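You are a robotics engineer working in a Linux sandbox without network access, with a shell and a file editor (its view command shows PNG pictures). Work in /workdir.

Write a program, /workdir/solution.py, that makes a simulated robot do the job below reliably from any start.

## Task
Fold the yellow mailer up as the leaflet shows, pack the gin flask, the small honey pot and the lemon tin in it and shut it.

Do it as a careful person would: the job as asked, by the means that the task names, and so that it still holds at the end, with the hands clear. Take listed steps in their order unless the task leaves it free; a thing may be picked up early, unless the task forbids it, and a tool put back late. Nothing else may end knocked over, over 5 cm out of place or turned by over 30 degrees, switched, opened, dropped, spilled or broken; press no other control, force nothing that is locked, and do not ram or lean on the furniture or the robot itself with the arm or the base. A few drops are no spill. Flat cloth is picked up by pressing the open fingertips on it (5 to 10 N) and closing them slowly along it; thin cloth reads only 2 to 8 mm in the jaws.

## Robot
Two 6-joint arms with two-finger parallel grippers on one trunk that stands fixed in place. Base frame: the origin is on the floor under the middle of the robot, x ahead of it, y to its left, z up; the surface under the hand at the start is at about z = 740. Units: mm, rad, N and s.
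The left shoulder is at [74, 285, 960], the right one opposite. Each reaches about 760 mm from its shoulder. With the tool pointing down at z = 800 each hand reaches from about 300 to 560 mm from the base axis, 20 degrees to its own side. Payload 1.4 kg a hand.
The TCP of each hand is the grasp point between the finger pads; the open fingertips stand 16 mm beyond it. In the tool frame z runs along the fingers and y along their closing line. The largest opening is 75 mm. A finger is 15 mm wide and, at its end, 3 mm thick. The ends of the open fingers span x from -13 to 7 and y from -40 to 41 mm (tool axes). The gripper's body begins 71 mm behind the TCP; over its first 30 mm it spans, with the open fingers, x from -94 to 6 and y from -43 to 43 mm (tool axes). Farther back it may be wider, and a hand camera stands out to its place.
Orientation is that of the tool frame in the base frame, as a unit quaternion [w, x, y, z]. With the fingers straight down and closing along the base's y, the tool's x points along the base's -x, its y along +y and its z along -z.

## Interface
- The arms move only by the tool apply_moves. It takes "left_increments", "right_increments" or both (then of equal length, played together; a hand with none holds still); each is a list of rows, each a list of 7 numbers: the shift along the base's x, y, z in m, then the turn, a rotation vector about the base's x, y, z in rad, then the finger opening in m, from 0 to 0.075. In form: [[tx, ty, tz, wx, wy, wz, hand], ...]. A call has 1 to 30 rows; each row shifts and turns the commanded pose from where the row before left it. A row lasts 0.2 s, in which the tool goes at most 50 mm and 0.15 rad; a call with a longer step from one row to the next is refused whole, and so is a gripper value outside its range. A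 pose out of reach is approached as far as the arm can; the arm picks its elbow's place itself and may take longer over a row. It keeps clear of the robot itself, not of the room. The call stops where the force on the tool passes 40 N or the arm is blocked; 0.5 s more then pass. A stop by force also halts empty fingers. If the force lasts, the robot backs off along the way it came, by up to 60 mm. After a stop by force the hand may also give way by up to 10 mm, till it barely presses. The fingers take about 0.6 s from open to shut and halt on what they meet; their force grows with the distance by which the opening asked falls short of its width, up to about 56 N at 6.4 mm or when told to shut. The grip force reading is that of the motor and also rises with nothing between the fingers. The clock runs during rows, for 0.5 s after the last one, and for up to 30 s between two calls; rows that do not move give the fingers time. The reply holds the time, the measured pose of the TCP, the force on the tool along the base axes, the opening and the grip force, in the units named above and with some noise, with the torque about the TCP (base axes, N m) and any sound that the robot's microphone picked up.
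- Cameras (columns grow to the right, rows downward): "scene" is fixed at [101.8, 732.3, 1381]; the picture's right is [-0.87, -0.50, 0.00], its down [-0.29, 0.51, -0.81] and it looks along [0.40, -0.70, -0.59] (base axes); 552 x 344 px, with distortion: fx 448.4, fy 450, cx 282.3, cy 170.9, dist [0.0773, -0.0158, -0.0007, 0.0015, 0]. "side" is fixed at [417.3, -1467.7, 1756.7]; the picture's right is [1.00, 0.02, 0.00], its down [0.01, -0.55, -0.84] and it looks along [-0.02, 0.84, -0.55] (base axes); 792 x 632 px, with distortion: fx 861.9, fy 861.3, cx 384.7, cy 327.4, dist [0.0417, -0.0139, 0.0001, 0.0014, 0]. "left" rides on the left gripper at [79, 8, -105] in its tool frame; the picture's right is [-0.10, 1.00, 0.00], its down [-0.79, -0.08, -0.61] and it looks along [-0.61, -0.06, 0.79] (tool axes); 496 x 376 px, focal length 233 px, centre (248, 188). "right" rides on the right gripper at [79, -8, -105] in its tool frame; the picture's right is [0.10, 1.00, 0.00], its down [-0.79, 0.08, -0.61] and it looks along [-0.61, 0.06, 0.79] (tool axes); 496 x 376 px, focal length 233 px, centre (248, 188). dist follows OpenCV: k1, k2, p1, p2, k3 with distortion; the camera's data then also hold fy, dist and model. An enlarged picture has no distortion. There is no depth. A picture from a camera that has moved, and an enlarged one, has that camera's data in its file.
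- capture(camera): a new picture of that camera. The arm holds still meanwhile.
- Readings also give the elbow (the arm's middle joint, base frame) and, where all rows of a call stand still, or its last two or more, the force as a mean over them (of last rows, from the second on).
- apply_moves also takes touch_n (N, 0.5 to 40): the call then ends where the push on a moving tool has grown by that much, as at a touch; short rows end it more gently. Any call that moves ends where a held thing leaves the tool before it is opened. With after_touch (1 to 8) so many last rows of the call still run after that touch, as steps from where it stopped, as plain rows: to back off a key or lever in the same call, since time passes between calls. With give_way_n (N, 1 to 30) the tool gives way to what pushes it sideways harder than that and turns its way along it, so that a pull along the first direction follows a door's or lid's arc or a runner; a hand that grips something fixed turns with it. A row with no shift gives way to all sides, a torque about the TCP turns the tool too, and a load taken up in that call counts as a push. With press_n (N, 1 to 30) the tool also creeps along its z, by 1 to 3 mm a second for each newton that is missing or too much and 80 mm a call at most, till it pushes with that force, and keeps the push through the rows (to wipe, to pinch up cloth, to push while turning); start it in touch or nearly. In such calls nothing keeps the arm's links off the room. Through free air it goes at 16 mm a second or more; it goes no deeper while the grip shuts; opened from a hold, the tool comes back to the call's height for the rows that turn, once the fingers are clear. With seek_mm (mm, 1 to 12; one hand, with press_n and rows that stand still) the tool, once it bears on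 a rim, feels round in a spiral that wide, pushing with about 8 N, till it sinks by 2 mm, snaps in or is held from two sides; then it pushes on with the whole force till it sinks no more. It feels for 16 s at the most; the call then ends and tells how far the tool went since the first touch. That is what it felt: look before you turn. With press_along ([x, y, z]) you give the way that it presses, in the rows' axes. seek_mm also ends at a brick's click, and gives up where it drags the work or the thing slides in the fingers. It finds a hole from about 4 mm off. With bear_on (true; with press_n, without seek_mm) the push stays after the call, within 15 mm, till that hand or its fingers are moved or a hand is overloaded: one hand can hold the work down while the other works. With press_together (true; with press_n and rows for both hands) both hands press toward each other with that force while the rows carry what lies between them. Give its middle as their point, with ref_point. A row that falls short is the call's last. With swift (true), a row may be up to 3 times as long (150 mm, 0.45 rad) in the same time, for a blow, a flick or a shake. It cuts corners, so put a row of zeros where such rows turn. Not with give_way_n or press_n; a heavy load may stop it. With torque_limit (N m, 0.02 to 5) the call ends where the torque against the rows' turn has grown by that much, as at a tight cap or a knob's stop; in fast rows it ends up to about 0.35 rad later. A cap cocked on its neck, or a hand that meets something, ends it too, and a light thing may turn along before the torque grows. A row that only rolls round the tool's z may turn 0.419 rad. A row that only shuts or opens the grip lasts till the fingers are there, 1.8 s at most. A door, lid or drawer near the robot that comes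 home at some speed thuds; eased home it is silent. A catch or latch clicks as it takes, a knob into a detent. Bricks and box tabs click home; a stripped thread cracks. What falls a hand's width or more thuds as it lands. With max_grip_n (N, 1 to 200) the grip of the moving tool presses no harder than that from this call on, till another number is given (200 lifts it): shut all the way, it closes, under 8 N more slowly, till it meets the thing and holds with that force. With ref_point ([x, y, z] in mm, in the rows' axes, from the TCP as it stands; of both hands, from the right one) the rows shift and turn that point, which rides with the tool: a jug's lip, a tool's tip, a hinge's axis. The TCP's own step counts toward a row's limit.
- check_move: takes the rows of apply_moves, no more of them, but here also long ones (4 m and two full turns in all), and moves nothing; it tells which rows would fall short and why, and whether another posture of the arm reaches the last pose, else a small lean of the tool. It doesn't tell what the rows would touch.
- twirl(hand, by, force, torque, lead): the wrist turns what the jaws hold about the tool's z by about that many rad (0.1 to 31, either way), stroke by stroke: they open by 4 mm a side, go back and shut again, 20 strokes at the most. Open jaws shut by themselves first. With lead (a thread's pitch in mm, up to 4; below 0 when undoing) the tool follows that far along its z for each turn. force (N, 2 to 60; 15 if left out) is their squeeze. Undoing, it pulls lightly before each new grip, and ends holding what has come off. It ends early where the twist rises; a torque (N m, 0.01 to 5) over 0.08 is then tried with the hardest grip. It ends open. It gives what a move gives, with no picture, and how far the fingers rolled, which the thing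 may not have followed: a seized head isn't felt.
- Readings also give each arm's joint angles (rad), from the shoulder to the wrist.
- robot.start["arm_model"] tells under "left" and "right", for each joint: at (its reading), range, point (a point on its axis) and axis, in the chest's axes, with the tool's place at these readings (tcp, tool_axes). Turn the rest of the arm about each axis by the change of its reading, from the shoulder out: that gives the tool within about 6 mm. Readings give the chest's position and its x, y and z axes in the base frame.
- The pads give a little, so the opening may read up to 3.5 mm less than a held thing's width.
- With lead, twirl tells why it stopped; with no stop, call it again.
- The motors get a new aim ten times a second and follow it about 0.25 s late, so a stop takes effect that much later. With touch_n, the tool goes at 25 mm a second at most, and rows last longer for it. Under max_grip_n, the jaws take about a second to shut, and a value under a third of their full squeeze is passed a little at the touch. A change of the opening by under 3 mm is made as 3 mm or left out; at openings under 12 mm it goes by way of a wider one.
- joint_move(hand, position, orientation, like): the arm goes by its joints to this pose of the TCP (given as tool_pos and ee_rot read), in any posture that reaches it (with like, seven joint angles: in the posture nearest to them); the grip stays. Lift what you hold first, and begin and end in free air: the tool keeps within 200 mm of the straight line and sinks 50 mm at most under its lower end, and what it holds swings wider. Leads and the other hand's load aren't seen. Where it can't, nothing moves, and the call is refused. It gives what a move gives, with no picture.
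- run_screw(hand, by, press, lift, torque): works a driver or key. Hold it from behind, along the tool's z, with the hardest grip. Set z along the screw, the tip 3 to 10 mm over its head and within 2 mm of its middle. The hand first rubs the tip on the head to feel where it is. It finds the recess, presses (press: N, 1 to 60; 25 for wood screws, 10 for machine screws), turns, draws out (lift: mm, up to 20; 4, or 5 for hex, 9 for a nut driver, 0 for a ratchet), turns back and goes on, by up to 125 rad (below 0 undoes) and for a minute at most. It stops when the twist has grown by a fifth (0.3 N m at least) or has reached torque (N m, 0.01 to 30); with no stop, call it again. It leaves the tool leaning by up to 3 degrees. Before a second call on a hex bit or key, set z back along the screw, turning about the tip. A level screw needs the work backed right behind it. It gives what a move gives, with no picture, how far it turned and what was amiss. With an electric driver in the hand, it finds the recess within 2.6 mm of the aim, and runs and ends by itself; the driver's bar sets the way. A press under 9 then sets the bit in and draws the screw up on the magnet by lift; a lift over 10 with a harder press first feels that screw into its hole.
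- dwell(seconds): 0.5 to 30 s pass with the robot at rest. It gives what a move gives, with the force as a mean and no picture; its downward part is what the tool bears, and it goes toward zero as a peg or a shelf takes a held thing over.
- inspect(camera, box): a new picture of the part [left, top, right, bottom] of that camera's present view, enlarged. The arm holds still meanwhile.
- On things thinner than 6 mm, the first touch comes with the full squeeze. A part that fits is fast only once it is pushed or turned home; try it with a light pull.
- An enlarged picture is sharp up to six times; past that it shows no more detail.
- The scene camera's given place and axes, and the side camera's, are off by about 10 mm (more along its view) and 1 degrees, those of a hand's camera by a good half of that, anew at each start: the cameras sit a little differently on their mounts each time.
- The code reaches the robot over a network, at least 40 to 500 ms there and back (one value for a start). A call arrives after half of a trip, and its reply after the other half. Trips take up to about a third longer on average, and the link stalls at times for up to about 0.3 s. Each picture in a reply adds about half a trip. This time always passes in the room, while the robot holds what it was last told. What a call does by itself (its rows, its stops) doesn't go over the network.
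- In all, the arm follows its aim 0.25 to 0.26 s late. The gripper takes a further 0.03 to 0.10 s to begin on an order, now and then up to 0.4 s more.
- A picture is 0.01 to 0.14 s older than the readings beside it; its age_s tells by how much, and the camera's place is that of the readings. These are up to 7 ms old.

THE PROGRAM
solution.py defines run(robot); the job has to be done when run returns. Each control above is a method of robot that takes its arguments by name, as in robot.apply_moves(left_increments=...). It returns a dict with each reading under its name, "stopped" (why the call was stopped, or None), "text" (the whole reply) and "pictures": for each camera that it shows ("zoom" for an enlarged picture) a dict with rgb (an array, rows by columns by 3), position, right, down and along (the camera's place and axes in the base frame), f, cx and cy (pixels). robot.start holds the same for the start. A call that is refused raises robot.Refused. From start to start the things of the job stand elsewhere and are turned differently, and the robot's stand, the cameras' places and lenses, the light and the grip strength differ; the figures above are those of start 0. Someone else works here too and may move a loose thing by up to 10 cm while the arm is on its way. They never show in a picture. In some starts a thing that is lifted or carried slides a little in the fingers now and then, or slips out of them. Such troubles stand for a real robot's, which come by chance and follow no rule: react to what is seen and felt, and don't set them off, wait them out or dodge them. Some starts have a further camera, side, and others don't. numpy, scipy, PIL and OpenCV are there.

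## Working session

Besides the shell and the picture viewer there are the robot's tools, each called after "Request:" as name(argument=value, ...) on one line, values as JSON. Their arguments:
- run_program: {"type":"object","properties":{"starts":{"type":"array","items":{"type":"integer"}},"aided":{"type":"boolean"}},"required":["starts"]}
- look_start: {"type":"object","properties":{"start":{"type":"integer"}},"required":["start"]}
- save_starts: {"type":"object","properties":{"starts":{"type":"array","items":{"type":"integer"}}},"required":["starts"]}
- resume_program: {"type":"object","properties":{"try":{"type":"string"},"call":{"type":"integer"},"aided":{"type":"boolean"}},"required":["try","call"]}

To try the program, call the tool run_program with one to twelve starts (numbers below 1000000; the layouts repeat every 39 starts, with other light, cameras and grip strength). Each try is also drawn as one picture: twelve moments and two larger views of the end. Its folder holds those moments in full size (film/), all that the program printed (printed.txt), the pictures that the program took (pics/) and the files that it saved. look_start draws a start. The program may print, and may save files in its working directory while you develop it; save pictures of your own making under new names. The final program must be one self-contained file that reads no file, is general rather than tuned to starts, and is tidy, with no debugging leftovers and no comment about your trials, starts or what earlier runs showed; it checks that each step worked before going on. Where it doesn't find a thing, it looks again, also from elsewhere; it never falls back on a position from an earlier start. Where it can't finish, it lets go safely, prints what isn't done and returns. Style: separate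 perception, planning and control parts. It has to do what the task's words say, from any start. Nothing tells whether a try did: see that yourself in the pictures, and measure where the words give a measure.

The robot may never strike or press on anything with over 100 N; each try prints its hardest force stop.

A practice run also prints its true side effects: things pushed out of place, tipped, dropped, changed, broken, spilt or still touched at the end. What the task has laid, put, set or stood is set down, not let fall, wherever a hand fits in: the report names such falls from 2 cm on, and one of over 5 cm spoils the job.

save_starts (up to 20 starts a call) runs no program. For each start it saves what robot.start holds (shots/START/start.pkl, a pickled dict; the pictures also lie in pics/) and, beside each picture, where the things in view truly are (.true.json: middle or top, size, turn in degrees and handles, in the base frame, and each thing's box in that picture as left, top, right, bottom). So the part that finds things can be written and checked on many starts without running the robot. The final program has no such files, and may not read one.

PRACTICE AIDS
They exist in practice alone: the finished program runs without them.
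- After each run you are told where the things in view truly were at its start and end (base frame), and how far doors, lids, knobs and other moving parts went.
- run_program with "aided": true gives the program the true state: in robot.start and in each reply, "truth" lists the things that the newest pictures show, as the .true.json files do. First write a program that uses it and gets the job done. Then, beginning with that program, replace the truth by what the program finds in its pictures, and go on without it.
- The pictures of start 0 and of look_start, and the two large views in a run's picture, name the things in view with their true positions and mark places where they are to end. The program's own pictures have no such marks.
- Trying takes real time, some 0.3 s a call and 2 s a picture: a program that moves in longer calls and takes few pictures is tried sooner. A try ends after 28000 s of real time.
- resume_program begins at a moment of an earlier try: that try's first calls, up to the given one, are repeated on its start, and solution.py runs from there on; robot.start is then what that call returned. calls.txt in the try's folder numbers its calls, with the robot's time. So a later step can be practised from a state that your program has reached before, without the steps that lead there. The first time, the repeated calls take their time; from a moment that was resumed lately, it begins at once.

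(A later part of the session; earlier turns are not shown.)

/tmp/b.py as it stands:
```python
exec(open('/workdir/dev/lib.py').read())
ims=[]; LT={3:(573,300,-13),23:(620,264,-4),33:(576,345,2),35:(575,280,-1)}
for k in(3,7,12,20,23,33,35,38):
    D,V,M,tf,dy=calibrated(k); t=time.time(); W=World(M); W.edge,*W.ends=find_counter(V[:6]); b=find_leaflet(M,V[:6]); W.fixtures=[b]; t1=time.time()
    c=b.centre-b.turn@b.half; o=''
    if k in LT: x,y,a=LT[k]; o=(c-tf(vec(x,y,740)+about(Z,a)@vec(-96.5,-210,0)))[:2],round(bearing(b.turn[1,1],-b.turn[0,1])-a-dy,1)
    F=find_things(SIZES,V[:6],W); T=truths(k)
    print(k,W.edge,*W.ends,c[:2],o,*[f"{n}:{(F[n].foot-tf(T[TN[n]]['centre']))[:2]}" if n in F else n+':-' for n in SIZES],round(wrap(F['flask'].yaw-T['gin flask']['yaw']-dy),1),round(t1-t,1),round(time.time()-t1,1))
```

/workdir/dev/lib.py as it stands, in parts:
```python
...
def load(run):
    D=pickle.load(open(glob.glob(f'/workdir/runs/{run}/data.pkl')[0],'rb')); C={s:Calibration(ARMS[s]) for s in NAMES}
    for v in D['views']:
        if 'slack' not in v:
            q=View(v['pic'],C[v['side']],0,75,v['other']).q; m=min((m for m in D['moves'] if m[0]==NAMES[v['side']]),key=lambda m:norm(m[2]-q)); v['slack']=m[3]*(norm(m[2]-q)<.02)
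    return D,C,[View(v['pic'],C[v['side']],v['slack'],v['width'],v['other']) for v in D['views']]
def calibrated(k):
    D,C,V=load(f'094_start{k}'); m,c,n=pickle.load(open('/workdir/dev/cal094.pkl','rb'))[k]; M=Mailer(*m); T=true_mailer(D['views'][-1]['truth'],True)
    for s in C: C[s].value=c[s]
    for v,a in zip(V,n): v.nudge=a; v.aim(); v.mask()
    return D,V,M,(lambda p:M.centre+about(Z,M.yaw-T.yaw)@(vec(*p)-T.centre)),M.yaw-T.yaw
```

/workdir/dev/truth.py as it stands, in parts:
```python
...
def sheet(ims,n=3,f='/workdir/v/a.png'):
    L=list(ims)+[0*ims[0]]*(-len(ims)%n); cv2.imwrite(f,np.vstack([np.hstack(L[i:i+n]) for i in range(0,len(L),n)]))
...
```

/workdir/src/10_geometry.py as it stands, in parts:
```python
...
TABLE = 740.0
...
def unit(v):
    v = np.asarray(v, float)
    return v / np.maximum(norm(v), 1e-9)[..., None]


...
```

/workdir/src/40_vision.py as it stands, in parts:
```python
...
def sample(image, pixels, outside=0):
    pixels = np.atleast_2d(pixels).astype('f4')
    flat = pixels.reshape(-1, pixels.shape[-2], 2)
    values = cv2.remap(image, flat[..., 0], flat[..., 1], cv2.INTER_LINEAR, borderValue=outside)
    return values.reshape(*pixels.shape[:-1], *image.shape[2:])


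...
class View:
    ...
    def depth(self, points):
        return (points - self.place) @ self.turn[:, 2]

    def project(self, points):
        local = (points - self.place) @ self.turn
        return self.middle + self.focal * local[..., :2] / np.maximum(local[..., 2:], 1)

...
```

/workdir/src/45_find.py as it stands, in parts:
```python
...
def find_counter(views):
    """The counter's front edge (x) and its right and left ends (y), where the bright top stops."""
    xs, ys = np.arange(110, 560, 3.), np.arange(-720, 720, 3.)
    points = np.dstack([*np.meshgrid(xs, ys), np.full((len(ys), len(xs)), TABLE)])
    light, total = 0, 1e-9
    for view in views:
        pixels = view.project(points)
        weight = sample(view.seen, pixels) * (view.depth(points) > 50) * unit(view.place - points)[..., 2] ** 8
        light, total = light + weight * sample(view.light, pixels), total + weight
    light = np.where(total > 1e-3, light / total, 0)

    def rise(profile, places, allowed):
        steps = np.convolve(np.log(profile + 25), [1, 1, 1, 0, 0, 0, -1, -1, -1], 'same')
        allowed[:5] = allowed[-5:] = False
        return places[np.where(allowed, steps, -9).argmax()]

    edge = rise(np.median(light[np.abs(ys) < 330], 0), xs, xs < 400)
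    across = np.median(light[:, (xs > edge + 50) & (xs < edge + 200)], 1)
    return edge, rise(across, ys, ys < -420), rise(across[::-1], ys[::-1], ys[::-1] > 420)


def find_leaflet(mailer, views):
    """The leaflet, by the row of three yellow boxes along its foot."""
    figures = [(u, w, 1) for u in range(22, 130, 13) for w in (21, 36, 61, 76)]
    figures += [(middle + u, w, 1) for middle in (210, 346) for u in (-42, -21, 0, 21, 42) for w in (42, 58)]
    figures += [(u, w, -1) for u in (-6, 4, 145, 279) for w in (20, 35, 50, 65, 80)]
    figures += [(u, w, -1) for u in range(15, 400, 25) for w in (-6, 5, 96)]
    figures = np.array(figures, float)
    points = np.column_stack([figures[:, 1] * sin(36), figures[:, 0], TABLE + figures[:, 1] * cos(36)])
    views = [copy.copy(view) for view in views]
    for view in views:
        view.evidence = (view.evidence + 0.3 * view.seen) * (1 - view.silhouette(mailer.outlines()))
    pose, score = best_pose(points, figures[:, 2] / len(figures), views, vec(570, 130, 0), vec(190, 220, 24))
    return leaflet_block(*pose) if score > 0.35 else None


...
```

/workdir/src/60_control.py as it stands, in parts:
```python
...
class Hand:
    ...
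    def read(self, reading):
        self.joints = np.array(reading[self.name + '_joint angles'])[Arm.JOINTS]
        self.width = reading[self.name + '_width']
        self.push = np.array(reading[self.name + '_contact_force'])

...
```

```bash
cd /workdir; ls runs | tail -15; ls runs/076*/ ; for r in 058 060 062 065 067 068 075 076; do echo "=== $r"; cat runs/$r*/solution.py 2>/dev/null | cut -c1-330; done; nproc; free -g
```

```text
088_start0
089_start0
090_start0
091_start0
092_start0
093_start26
093_start31
094_start12
094_start20
094_start23
094_start3
094_start33
094_start35
094_start38
094_start7
B.pkl
calls.txt
film
film.png
hist.pkl
log.txt
pics
printed.txt
shut.pkl
solution.py
=== 058
import sys; sys.path.insert(0,'/workdir/dev')
from ops import *
@guard
def run(robot):
    e=Exp(robot); e.sync(); R=Side(e,1); L=Side(e,-1)
    R.go(W(R.B(190,-10,130),R.R(0,15,0)))
    for m,o in((R,L),(L,R)):
        hold(o); e.sync()
        ear(m,'be',78,15); e.sync(); ear(m,'fe',-78,0); e.sync(); flap(m); e.sync(); e.mark('side'+m.k)
        if m is R: park(L)
    e.look('side',(0,0,20),200); e.mark('end')
=== 060
import sys; sys.path.insert(0,'/workdir/dev')
from ops import *
@guard
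def run(robot):
    e=Exp(robot,'059_start0/ears'); e.sync(); R=Side(e,1); L=Side(e,-1)
    park(L); grab(R,-1,0,10); carry(R,(400,-15),-90); e.log(e.c,e.yaw); drop(R); e.sync(); e.mark('placed')
    hold(L,y=-5); grab(R,1,0,0); stroke(R,1,48); e.look('side',(0,0,50),170); e.sync()
    L.go(W(F=(0,0,0))); e.show('right','unheld',['back']); e.mark('half')
    grab(L,1,e.A['back'],2); e.look('side',(0,0,50),170); drop(R); e.show('left','alone',['back']); stroke(L,1,94-e.A['back'],5); e.look('side',(0,0,50),170); e.mark('back')
=== 062
import sys; sys.path.insert(0,'/workdir/dev')
from ops import *
import re
@guard
def run(robot):
    e=Exp(robot); e.path(right=W(np.array([330,-400,1000.]))); h='left'; p0,R0=e.cmd[h]
    for y in(0,90,180):
      for yaw,pitch in((0,0),(0,20),(0,40),(-70,0)):
        out=[]
        for z in(745,775,820,880,950):
            R=tool(yaw,pitch,0); p=np.array([420,y,z])-16*R[:,2]
            rows=[[*((p-p0)/1000),*Rot.from_matrix(R@R0.T).as_rotvec(),0.03]]+[[-0.01,0,0,0,0,0,0.03]]*29
            t=robot.check_move(left_increments=rows)['text']; m=re.search(r'row (\d+)[^;]*;[^\d]*([\d.]+) mm',t)
            if y==0 and z==745 and pitch==20: e.log(t)
            out.append(f"{z}:{420-10*(int(m[1])-1)+float(m[2]):.0f}{'b' if 'body' in m[0] else '?'}" if m else f'{z}:{t[:40]}')
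        e.log(y,yaw,pitch,*out)
=== 065
import sys; sys.path.insert(0,'/workdir/dev')
from ops import *
@guard
def run(robot):
    e=Exp(robot,'063_start0/front'); e.sync(); R=Side(e,1); L=Side(e,-1)
    stroke(L,-1,-40,0,(390,-5,-90)); drop(L); e.sync()
    grab(L,1,0,2); stroke(L,1,43,4,(400,-5,-90))
    grab(R,1,e.A['back'],4); drop(L,35); L.go([W(L.B(120,-30,110),L.R(0,10,0)),W(L.B(120,-40,110),L.R(90,0,0),72)],free=True); e.sync(); stroke(R,1,92-e.A['back'],5,(400,-5,-90)); e.mark('back')
    P=['front','back','feL','beL']; th=e.A['front']; H=lambda th,**kw: span(L,chamfer(-1,th,42),chamfer(1,91,35),90,**kw)
    L.go([H(th,dz=40),H(th,dz=10)],free=True); e.settle('left'); e.look('left',at=(0,0,16),half=80)
    L.go([H(th),W(F=(0,0,-12))],step=4); e.show('left','on',P); e.mark('on')
    for t in np.linspace(th,92,5)[1:]: L.go(H(t),step=4,hold=1); e.show('left',t,P)
    L.go(W(F=(0,0,-18))); drop(R); e.show('left','alone',P); e.look('left',at=(0,0,16),half=80); e.look('side',(0,0,50),150); e.mark('H')
=== 067
import sys; sys.path.insert(0,'/workdir/dev')
from ops import *
@guard
def run(robot):
    e=Exp(robot,'065_start0/back'); e.sync(); R=Side(e,1); L=Side(e,-1); P=['front','back','feL','beL']
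    stroke(R,1,-47,3,(405,-5,-90)); th=e.A['back']
    grab(L,1,th,50-(88-th),18,27); e.look('left',at=(0,0,16),half=70); drop(R,40); e.sync(); f=e.A['front']; G=lambda *a,**k: wallgrip(R,*a,**k)
    R.go([W(R.B(110,-60,120),R.R(40,10,0)),G(f,60,w=30),G(f,32)],free=True); e.settle('right'); R.go(G(f),step=12); R.go(W(w=0),hold=3); e.show('right','pinch',P)
    R.go([G(t) for t in np.linspace(f,92,7)[1:]],step=8); e.sync(); e.show('right','up',P); e.mark('both')
    stroke(L,1,84-e.A['back'],4); e.look('left',at=(0,0,16),half=70); e.show('left','84',P)
    for k in range(2): L.go(swing(e,'left',(0,54,0),(1,0,0),4,F=(0,0,-8-4*k)),hold=1); e.look('left',at=(0,0,16),half=70); e.show('left','more',P)
    R.go(W(w=40),hold=3); e.show('right','open',P); R.go(away(e,'right',40)); e.look('left',at=(0,0,16),half=70); e.look('side',(0,0,50),150); e.show('left','alone',P); e.mark('H')
=== 068
import sys; sys.path.insert(0,'/workdir/dev')
from ops import *
@guard
def run(robot):
    e=Exp(robot,'065_start0/back'); e.sync(); R=Side(e,1); L=Side(e,-1); P=['front','back','feL','beL']
    stroke(R,1,-47,3,(405,-5,-90)); th=e.A['back']
    grab(L,1,th,50-(88-th),24,26); drop(R,40); e.sync(); f=e.A['front']; G=lambda *a,**k: wallgrip(R,*a,**k)
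    R.go([W(R.B(110,-60,120),R.R(40,10,0)),G(f,60,w=30),G(f,32)],free=True); e.settle('right'); R.go(G(f),step=12); R.go(W(w=0),hold=3); e.show('right','pinch',P)
    R.go([G(t) for t in np.linspace(f,92,7)[1:]],step=8); e.sync(); e.show('right','up',P)
    stroke(L,1,90-e.A['back'],4); L.go(W(F=(0,0,-12))); e.show('left','90',P)
    R.go(W(w=40),hold=3); R.go(away(e,'right',40)); e.look('side',(0,0,50),150); e.show('left','alone',P); e.sync(); e.mark('H')
    pass_a(R); e.look('side',(60,0,50),120); e.sync(); e.mark('A')
    pass_b(R); e.look('side',(60,0,50),120); e.mark('B')
=== 075
import sys; sys.path.insert(0,'/workdir/dev')
from ops import *
@guard
def run(robot):
    e=Exp(robot,'073_start0/C'); R=Side(e,1); L=Side(e,-1)
    e.cmd['left']=e.read('left'); e.here('left'); e.tgt['left'].F=np.zeros(3); e.slack['left']*=0
    P=['outR','topR','inR','front','back','feL','beL']
    R.go([W(F=(0,0,0)),W(R.B(90,0,72))]); e.sync(); holdwall(R); e.show('right','hold',P)
    L.go(W(w=18,F=(0,0,0)),hold=2); L.go(away(e,'left',70)); e.sync()
    a=lambda x,y,z: W(L.B(x,y,z),TR(L,25,35),0)
    L.go([W(L.B(110,-30,80)),a(115,-20,70),a(110,-20,28),a(80,-20,28),a(110,-20,28),a(110,18,28),a(80,18,28),a(110,18,28),a(125,0,75)],step=12,free=True); e.look('left'); e.show('left','nudged',P); e.mark('N')
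    pass_a(L); e.look('scene',(-60,0,50),120); e.sync(); e.mark('A')
    pass_b(L); L.go(W(L.B(190,-30,130),L.R(0,15,0))); drop(R,60); R.go(W(R.B(190,-30,130),R.R(0,15,0)))
    e.look('side',(0,0,60),150); e.look('scene',(0,0,60),150); e.show('left','end'); e.sync(); e.mark('B')
=== 076
import sys; sys.path.insert(0,'/workdir/dev')
from ops import *
@guard
def run(robot):
    e=Exp(robot,'075_start0/A'); R=Side(e,1); L=Side(e,-1)
    pass_b(L); L.go(W(L.B(190,-30,130),L.R(0,15,0))); drop(R,60); R.go(W(R.B(190,-30,130),R.R(0,15,0)))
    e.look('side',(0,0,60),150); e.look('scene',(0,0,60),150); e.show('left','end'); e.sync(); e.mark('B')
2
               total        used        free      shared  buff/cache   available
Mem:               3           0           3           0           0           3
Swap:              0           0           0
```

```bash
cd /workdir; grep -n "def true_pose" -A10 dev/model.py; python3 - <<'E'
import json,glob
T={}
for f in glob.glob('shots/0/pics/*.true.json'):
    j=json.load(open(f)); T.update({t['name']:t for t in j['things']}); K=[k for k in j if k!='things']
print(K)
for n in ('yellow mailer','gin flask','small honey pot','yellow mailer lid'): print({k:v for k,v in T[n].items() if k!='box'})
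print(list(T))
E
python3 - <<'E'
import re
s=open('/workdir/src/45_find.py').read()
a=s.index("    light = np.where(total > 1e-3"); b=s.index("def find_leaflet")
s=s[:a]+'''    light = np.ma.masked_array(light / total, total < 1e-3)

    def rise(profile, places, allowed):
        seen = ~np.ma.getmaskarray(profile)
        profile = np.interp(np.arange(len(places)), np.flatnonzero(seen), profile[seen])
        steps = np.convolve(np.sqrt(profile), [1, 1, 1, 0, 0, 0, -1, -1, -1], 'same')
        allowed[:5] = allowed[-5:] = False
        return places[np.where(allowed, steps, -99).argmax()]

    edge = rise(np.ma.median(light[np.abs(ys) < 400], 0), xs, (xs > 140) & (xs < 400))
    across = np.ma.median(light[:, (xs > edge + 50) & (xs < edge + 200)], 1)
    return edge, rise(across, ys, ys < -420), rise(across[::-1], ys[::-1], ys[::-1] > 420)


'''+s[b:]
open('/workdir/src/45_find.py','w').write(s)
E
python3 /tmp/b.py
```

```text
27:def true_pose(r):
28-    th={t['name']:t for t in r['truth']}; m=th['yellow mailer']; c=np.array(m['centre'],float); c[2]=741.5
29-    num=0j
30-    for n,t in th.items():
31-        if n in SHORT and PANELS[SHORT[n]][0]=='base':
32-            a=complex(*PANELS[SHORT[n]][1]); b=complex(*(np.array(t['pivot'])-c)[:2]); num+=b*a.conjugate()
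33-    y=m['yaw']
34-    if abs(num)>0: y=y+0.5*((np.degrees(np.angle(num))-y+180)%360-180)
35-    return c,y
36-def panel_frames(ang):
37-    F={'base':(np.eye(3),np.zeros(3))}
['time_s']
{'name': 'yellow mailer', 'centre': [398.0, -63.0, 741.0], 'size': [186.0, 108.0, 3.0], 'yaw': -98.0, 'tilt': 0, 'foot_top_z': [740.0, 743.0]}
{'name': 'gin flask', 'centre': [425.0, 259.0, 751.0], 'size': [54.0, 108.0, 23.0], 'yaw': 180.0, 'tilt': 0, 'foot_top_z': [740.0, 763.0]}
{'name': 'small honey pot', 'centre': [303.0, -439.0, 756.0], 'size': [41.0, 41.0, 33.0], 'yaw': 156.0, 'tilt': 0, 'foot_top_z': [740.0, 773.0]}
3 194.0 -600.0 546.0 [423.7 125.2] (array([-2.6,  4. ]), np.float64(-1.4)) flask:[ 0.5 -0.4] pot:[1.7 1.6] tin:[1.3 2.7] 92.2 0.4 0.6
7 245.0 -606.0 546.0 [582.3 126.4]  flask:[ 2.9 -1.2] pot:[-2.3  1.5] tin:[1.4 1. ] 89.9 0.3 0.3
12 287.0 -495.0 654.0 [569.3 245.5]  flask:[ 1.9 -2.3] pot:[0.2 1.6] tin:[0.4 1.4] 91.0 0.3 0.4
20 191.0 -594.0 501.0 [523.7  84.8]  flask:[ 2.9 -3.1] pot:[-0.3  1.9] tin:[0.1 2.1] 90.7 0.3 0.4
23 191.0 -561.0 495.0 [496.9  62.3] (array([-1.8,  2.6]), np.float64(-1.0)) flask:[ 2.4 -3.2] pot:[-2.1  1. ] tin:[0.1 2.1] 87.8 0.4 0.4
33 149.0 -558.0 522.0 [485.3 126.9] (array([-4.4,  4.5]), np.float64(-1.4)) flask:[ 1.7 -2. ] pot:[ 1.5 -0.3] tin:[0.3 1.3] 89.6 0.3 0.3
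35 143.0 -633.0 498.0 [465.3  83. ] (array([-3.6,  0.4]), np.float64(-1.5)) flask:[ 0.3 -2.4] pot:[-1.5  1. ] tin:[0.5 3. ] 90.6 0.3 0.3
38 197.0 -561.0 522.0 [534.4 145.2]  flask:[ 1.9 -3.7] pot:[0.1 2. ] tin:[ 0.7 -0.2] 92.9 0.3 0.3Traceback (most recent call last):
  File "<stdin>", line 6, in <module>
KeyError: 'yellow mailer lid'
```

```bash
cd /workdir; cat > /tmp/c.py <<'E'
exec(open('/workdir/dev/lib.py').read())
ims=[]
for k in(12,33,35,38):
    D,V,M,tf,dy=calibrated(k); e,a,b=find_counter(V[:6])
    xs, ys = np.arange(60, 760, 3.), np.arange(-760, 760, 3.)
    points = np.dstack([*np.meshgrid(xs, ys), np.full((len(ys), len(xs)), TABLE)])
    light, total = 0, 1e-9
    for view in V[:6]:
        pixels = view.project(points)
        weight = sample(view.seen, pixels) * (view.depth(points) > 50) * unit(view.place - points)[..., 2] ** 8
        light, total = light + weight[...,None] * sample(view.rgb, pixels), total + weight
    im=(light/total[...,None]*(total>1e-3)[...,None])[:,:,::-1].astype('u1').copy()
    im[::4,int((e-60)/3)]=(0,0,255); im[int((a+760)/3),::4]=im[int((b+760)/3),::4]=(0,0,255)
    ims.append(im.transpose(1,0,2)[::-1,::-1])
sheet(ims,2)
E
python3 /tmp/c.py; python3 - <<'E'
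import json,glob
T={}
for f in glob.glob('/workdir/shots/0/pics/*.true.json'):
    j=json.load(open(f)); T.update({t['name']:t for t in j['things']})
print(list(T)); print([{k:v for k,v in t.items() if k!='box'} for n,t in T.items() if 'lid' in n][:1])
E
grep -n "SHORT *=" -A3 dev/model.py | cut -c1-400
```

```text
['yellow mailer', 'gin flask', 'yellow mailer inside', 'small honey pot', 'lemon tin', 'yellow mailer left front ear', 'yellow mailer front wall', 'yellow mailer left outer wall', 'yellow mailer left wall top', 'yellow mailer right inner wall', 'yellow mailer right wall top', 'yellow mailer right front ear', 'yellow mailer right outer wall', 'yellow mailer left inner wall', 'yellow mailer left back ear', 'yellow mailer right back ear']
[]
25:SHORT={'yellow mailer '+v:k for k,v in LONG.items()}
26-def angles(r): return {SHORT[t['name']]:t['now'] for t in r['truth'] if t['name'] in SHORT}
27-def true_pose(r):
28-    th={t['name']:t for t in r['truth']}; m=th['yellow mailer']; c=np.array(m['centre'],float); c[2]=741.5
```

View /workdir/v/a.png

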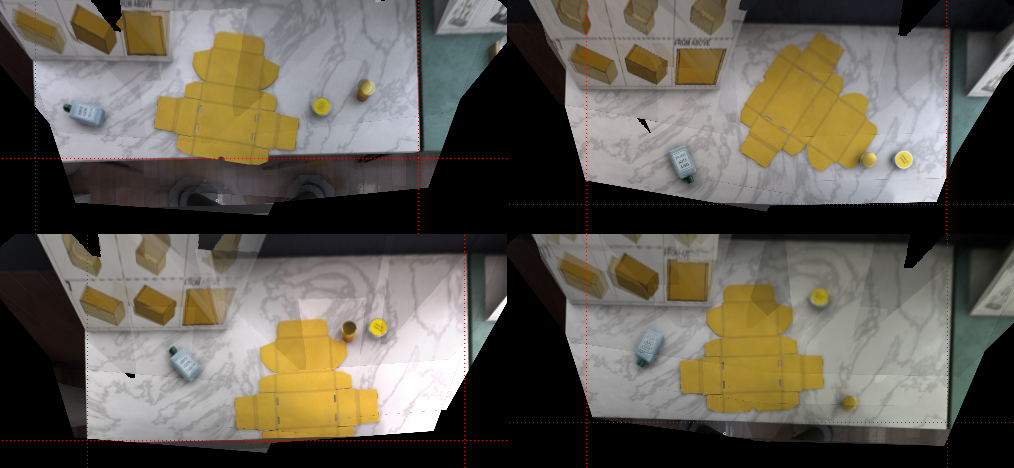

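```bash
cd /workdir; for r in 063 080 089 091 092; do echo "=== $r"; tail -n +5 runs/$r*/solution.py | cut -c1-300; done; python3 - <<'E'
import json,glob
T={}
for f in glob.glob('/workdir/shots/0/pics/*.true.json'):
    j=json.load(open(f)); T.update({t['name']:t for t in j['things']})
for n in('yellow mailer inside','yellow mailer front wall'): print({k:v for k,v in T[n].items() if k!='box'})
E
grep -n "^def frame\|^def tool" -A3 dev/base.py dev/model.py | cut -c1-220; cut -c1-200 runs/091*/log.txt | head -30
```

```text
=== 063
    e=Exp(robot,'060_start0/placed'); e.sync(); R=Side(e,1); L=Side(e,-1)
    grab(R,-1,0,10); carry(R,(412,-10),-87); e.log(e.c,e.yaw); drop(R); e.sync()
    for wall,a,b,p0,p1,d in((-1,R,L,26,34,46),(1,L,R,2,2,43)):
        n='front' if wall<0 else 'back'
        grab(a,wall,0,p0); stroke(a,wall,d,4,2); e.sync()
        grab(b,wall,e.A[n],p1); drop(a); e.sync(); d=94-e.A[n]; stroke(b,wall,d,5,2); e.sync(); e.mark(n)
        if wall<0: stroke(b,wall,-40,0,1); drop(b); e.show(b.h,'off'); e.sync()
    P=['front','back','feL','beL']; th=e.A['front']; H=lambda th,**kw: span(L,chamfer(-1,th,41),chamfer(1,91,33),90,**kw)
    L.go([L.up(120),H(th,dz=60),H(th,dz=10)]); e.settle('left'); e.look('left',at=(0,0,16),half=80)
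    L.go([H(th),W(F=(0,0,-12))],step=4); e.show('left','on',P); e.mark('on')
    for t in np.linspace(th,92,5)[1:]: L.go(H(t),step=4,hold=1); e.show('left',t,P)
    L.go(W(F=(0,0,-18))); drop(R); e.show('left','alone',P); e.look('left',at=(0,0,16),half=80); e.look('side',(0,0,50),150); e.mark('H')
=== 080
    e=Exp(robot,'076_start0/B'); R=Side(e,1); L=Side(e,-1)
    f=np.array([425,263-9,740.]); pot=np.array([303,-439,740.]); tin=np.array([421,-387,740.])
    L.go(W(np.array([330,280,900.]),tool(0,10,0))); turn(R,(390,0),-45)
    put(L,f,-92,9,(12,0,0),60,30); turn(R,(390,0),-133)
    put(R,pot,45,18,(57,-2,0),47,20); put(R,tin,45,5,(-18,-2,23),58,20); turn(R,(390,0),-90)
    e.look('scene',(0,0,40),110); e.mark('packed')
=== 089
    e=Exp(robot,'080_start0/packed'); R=Side(e,1); L=Side(e,-1)
    pinchwing(L); pinchwing(R); twistwings(e); squeeze(R); squeeze(L); trim(e); e.mark('trim'); tuck3(R); e.mark('tuck'); close(R); e.mark('down')
=== 091
    e=Exp(robot,'089_start0/tuck'); R=Side(e,1); L=Side(e,-1)
    close3(R); e.mark('down')
=== 092
    e=Exp(robot,'091_start0/down'); R=Side(e,1); L=Side(e,-1)
    presslid(R); e.mark('shut'); e.log([t for t in e.r['truth'] if 'lid' in t['name'] or 'tuck' in t['name']])
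{'name': 'yellow mailer inside', 'top': [402.0, -63.0, 743.0], 'size': [142.0, 81.0], 'yaw': -98.0}
{'name': 'yellow mailer front wall', 'centre': [317.0, -50.0, 741.0], 'moves': 'turns', 'axis': [0.15, 0.99, 0.0], 'pivot': [345.0, -55.0, 741.0], 'now': 0.0, 'shut_open': [90.0, 0.0]}
dev/base.py:9:def frame(z,x):
dev/base.py-10-    z=unit(z); x=np.asarray(x,float); x=unit(x-z*(x@z)); return np.column_stack([x,np.cross(z,x),z])
dev/base.py-11-def proj(p,P):
dev/base.py-12-    d=np.asarray(P,float)-p['position']; w=d@p['along']; x=d@p['right']/w; y=d@p['down']/w
--
dev/base.py:82:def tool(yaw=0,pitch=0,roll=0):
dev/base.py-83-    """yaw about z; pitch>0: fingers point away from the camera side (forward); roll>0: fingers point left"""
dev/base.py-84-    return Rz(yaw)@rv([0,-np.radians(pitch),0])@rv([np.radians(roll),0,0])@DOWN
dev/base.py-85-SPH=np.array([(0,1,0,0,10,6),(0,1,-8,3,-10,11),(0,1,-12,5,-35,15),(0,1,-45,8,-45,13),(0,1,-85,6,-55,12),(0,1,-5,10,-58,12),
  settle [2.6, 3.6, 3.2] 1.8
5 stop l to [-20.  58.  -3.] at [-21.4  59.8  -5.1] F [-2. -8. 12.] w 0.0 box [ 0.1 -1. ] 0.2  [l back/f-1:3,70=2 lid/body=-3 outL/body=1 table/f1:3,14=-0]
  settle [3.1, 3.7, 2.2] 2.2
10 30 r to [-15.   -3.2 137.8] at [-12.8  -2.9 139. ] F [-4.  5.  4.] w 58.9 box [ 0.1 -1. ] 0.2 tuck=75.9 lid=30.3 wingL=85.3 wingR=84.0 [l back/f1:3,70=3 outL/body=2 table/f1:3,14=0]
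MARK astride call 11
12 (37, 92, 1.5, 3, 56) r to [-15.   -9.9 120.1] at [-12.3  -6.6 126.7] F [-2.  3.  4.] w 55.9 box [ 0.1 -1. ] 0.2 tuck=87.5 lid=34.3 wingL=86.1 wingR=85.9 [l back/f1:3,70=3 outL/body=2 table/f1:3,14=
13 (42, 103, 3, 3, 52) r to [-15.  -11.9 107.2] at [-11.  -10.4 108.8] F [ 1. -2.  6.] w 52.2 box [ 0.1 -1. ] 0.2 tuck=98.6 lid=42.1 wingL=87.5 wingR=87.5 [l back/f1:3,70=3 outL/body=2 table/f1:3,14=0
14 (46, 114, 4, 2.5, 50) r to [-15.  -10.   97.4] at [-10.5  -8.9  99.7] F [-0. -4.  6.] w 49.5 box [ 0.1 -1. ] 0.2 tuck=108.7 lid=45.8 wingL=87.8 wingR=87.8 [l back/f1:3,70=3 outL/body=2 table/f1:3,1
15 (54, 116, 4, 2.5, None) r to [-15.  -20.9  92.9] at [-11.7  -4.  106.2] F [-3.  3.  1.] w 39.1 box [ 0.1 -1. ] 0.7 tuck=129.5 lid=36.0 wingL=87.8 wingR=87.8 [l back/f1:3,70=3 outL/body=2 table/f1:3
18 62 r to [-15.  -25.8  83.8] at [-11.5  -8.1  97.9] F [ 0. -0.  7.] w 39.1 box [ 0.1 -1. ] 0.5 tuck=130.3 lid=42.2 wingL=87.8 wingR=87.8 [l back/f1:3,70=3 outL/body=2 table/f1:3,14=0]
19 69 r to [-15.  -29.7  76.9] at [-11.2  -6.8  95.2] F [ 6. -4.  5.] w 37.5 box [ 0.1 -1. ] 0.5 tuck=132.0 lid=44.3 wingL=87.8 wingR=87.8 [l back/f1:3,70=3 outL/body=2 table/f1:3,14=0]
21 73 r to [-15.  -40.3  81.4] at [-15.2   4.6 103.3] F [4. 0. 7.] w 51.3 box [-0.9 -1.1] 0.2 tuck=120.2 lid=22.3 wingL=87.8 wingR=87.8 [l back/f1:3,70=3 outL/body=2 table/f1:3,14=0]
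22 82 r to [-15.  -43.3  67.4] at [-15.8 -22.9  76.5] F [-3.  4.  3.] w 51.8 box [-0.8 -4. ] 0.8 tuck=113.0 lid=63.4 wingL=88.3 wingR=88.3 [l back/f1:3,70=3 outL/body=2 table/f1:3,14=0]
23 90 r to [-15.  -44.1  54.8] at [-15.4 -28.   62.2] F [-3.  4.  3.] w 51.8 box [-0.8 -4. ] 1.0 lid=78.7 tuck=108.3 wingL=88.7 wingR=88.6 [l back/f1:3,70=3 outL/body=2 table/f1:3,14=0]
24 90 r to [-15.  -44.1  54.8] at [-14.4 -29.7  60.8] F [-1.  5.  8.] w 51.5 box [-0.8 -4. ] 1.0 lid=78.8 tuck=108.2 wingL=88.7 wingR=88.6 [l back/f1:3,70=3 outL/body=2 table/f1:3,14=0]
25 off r to [-19.5 -44.5 120. ] at [-18.9 -41.1 128.9] F [ 1. -0. -2.] w 54.1 box [-0.8 -4. ] 1.0 lid=74.9 tuck=101.0 wingL=88.7 wingR=88.6 [l back/f1:3,70=3 outL/body=2 table/f1:3,14=0]
28 end r to [304.8 -46.4 188.5] at [306.7 -46.6 189.5] F [-1. -1. -1.] w 54.1 box [-0.8 -4. ] 0.9 wingR=88.6 wingL=88.7 tuck=101.0
MARK down call 28
```

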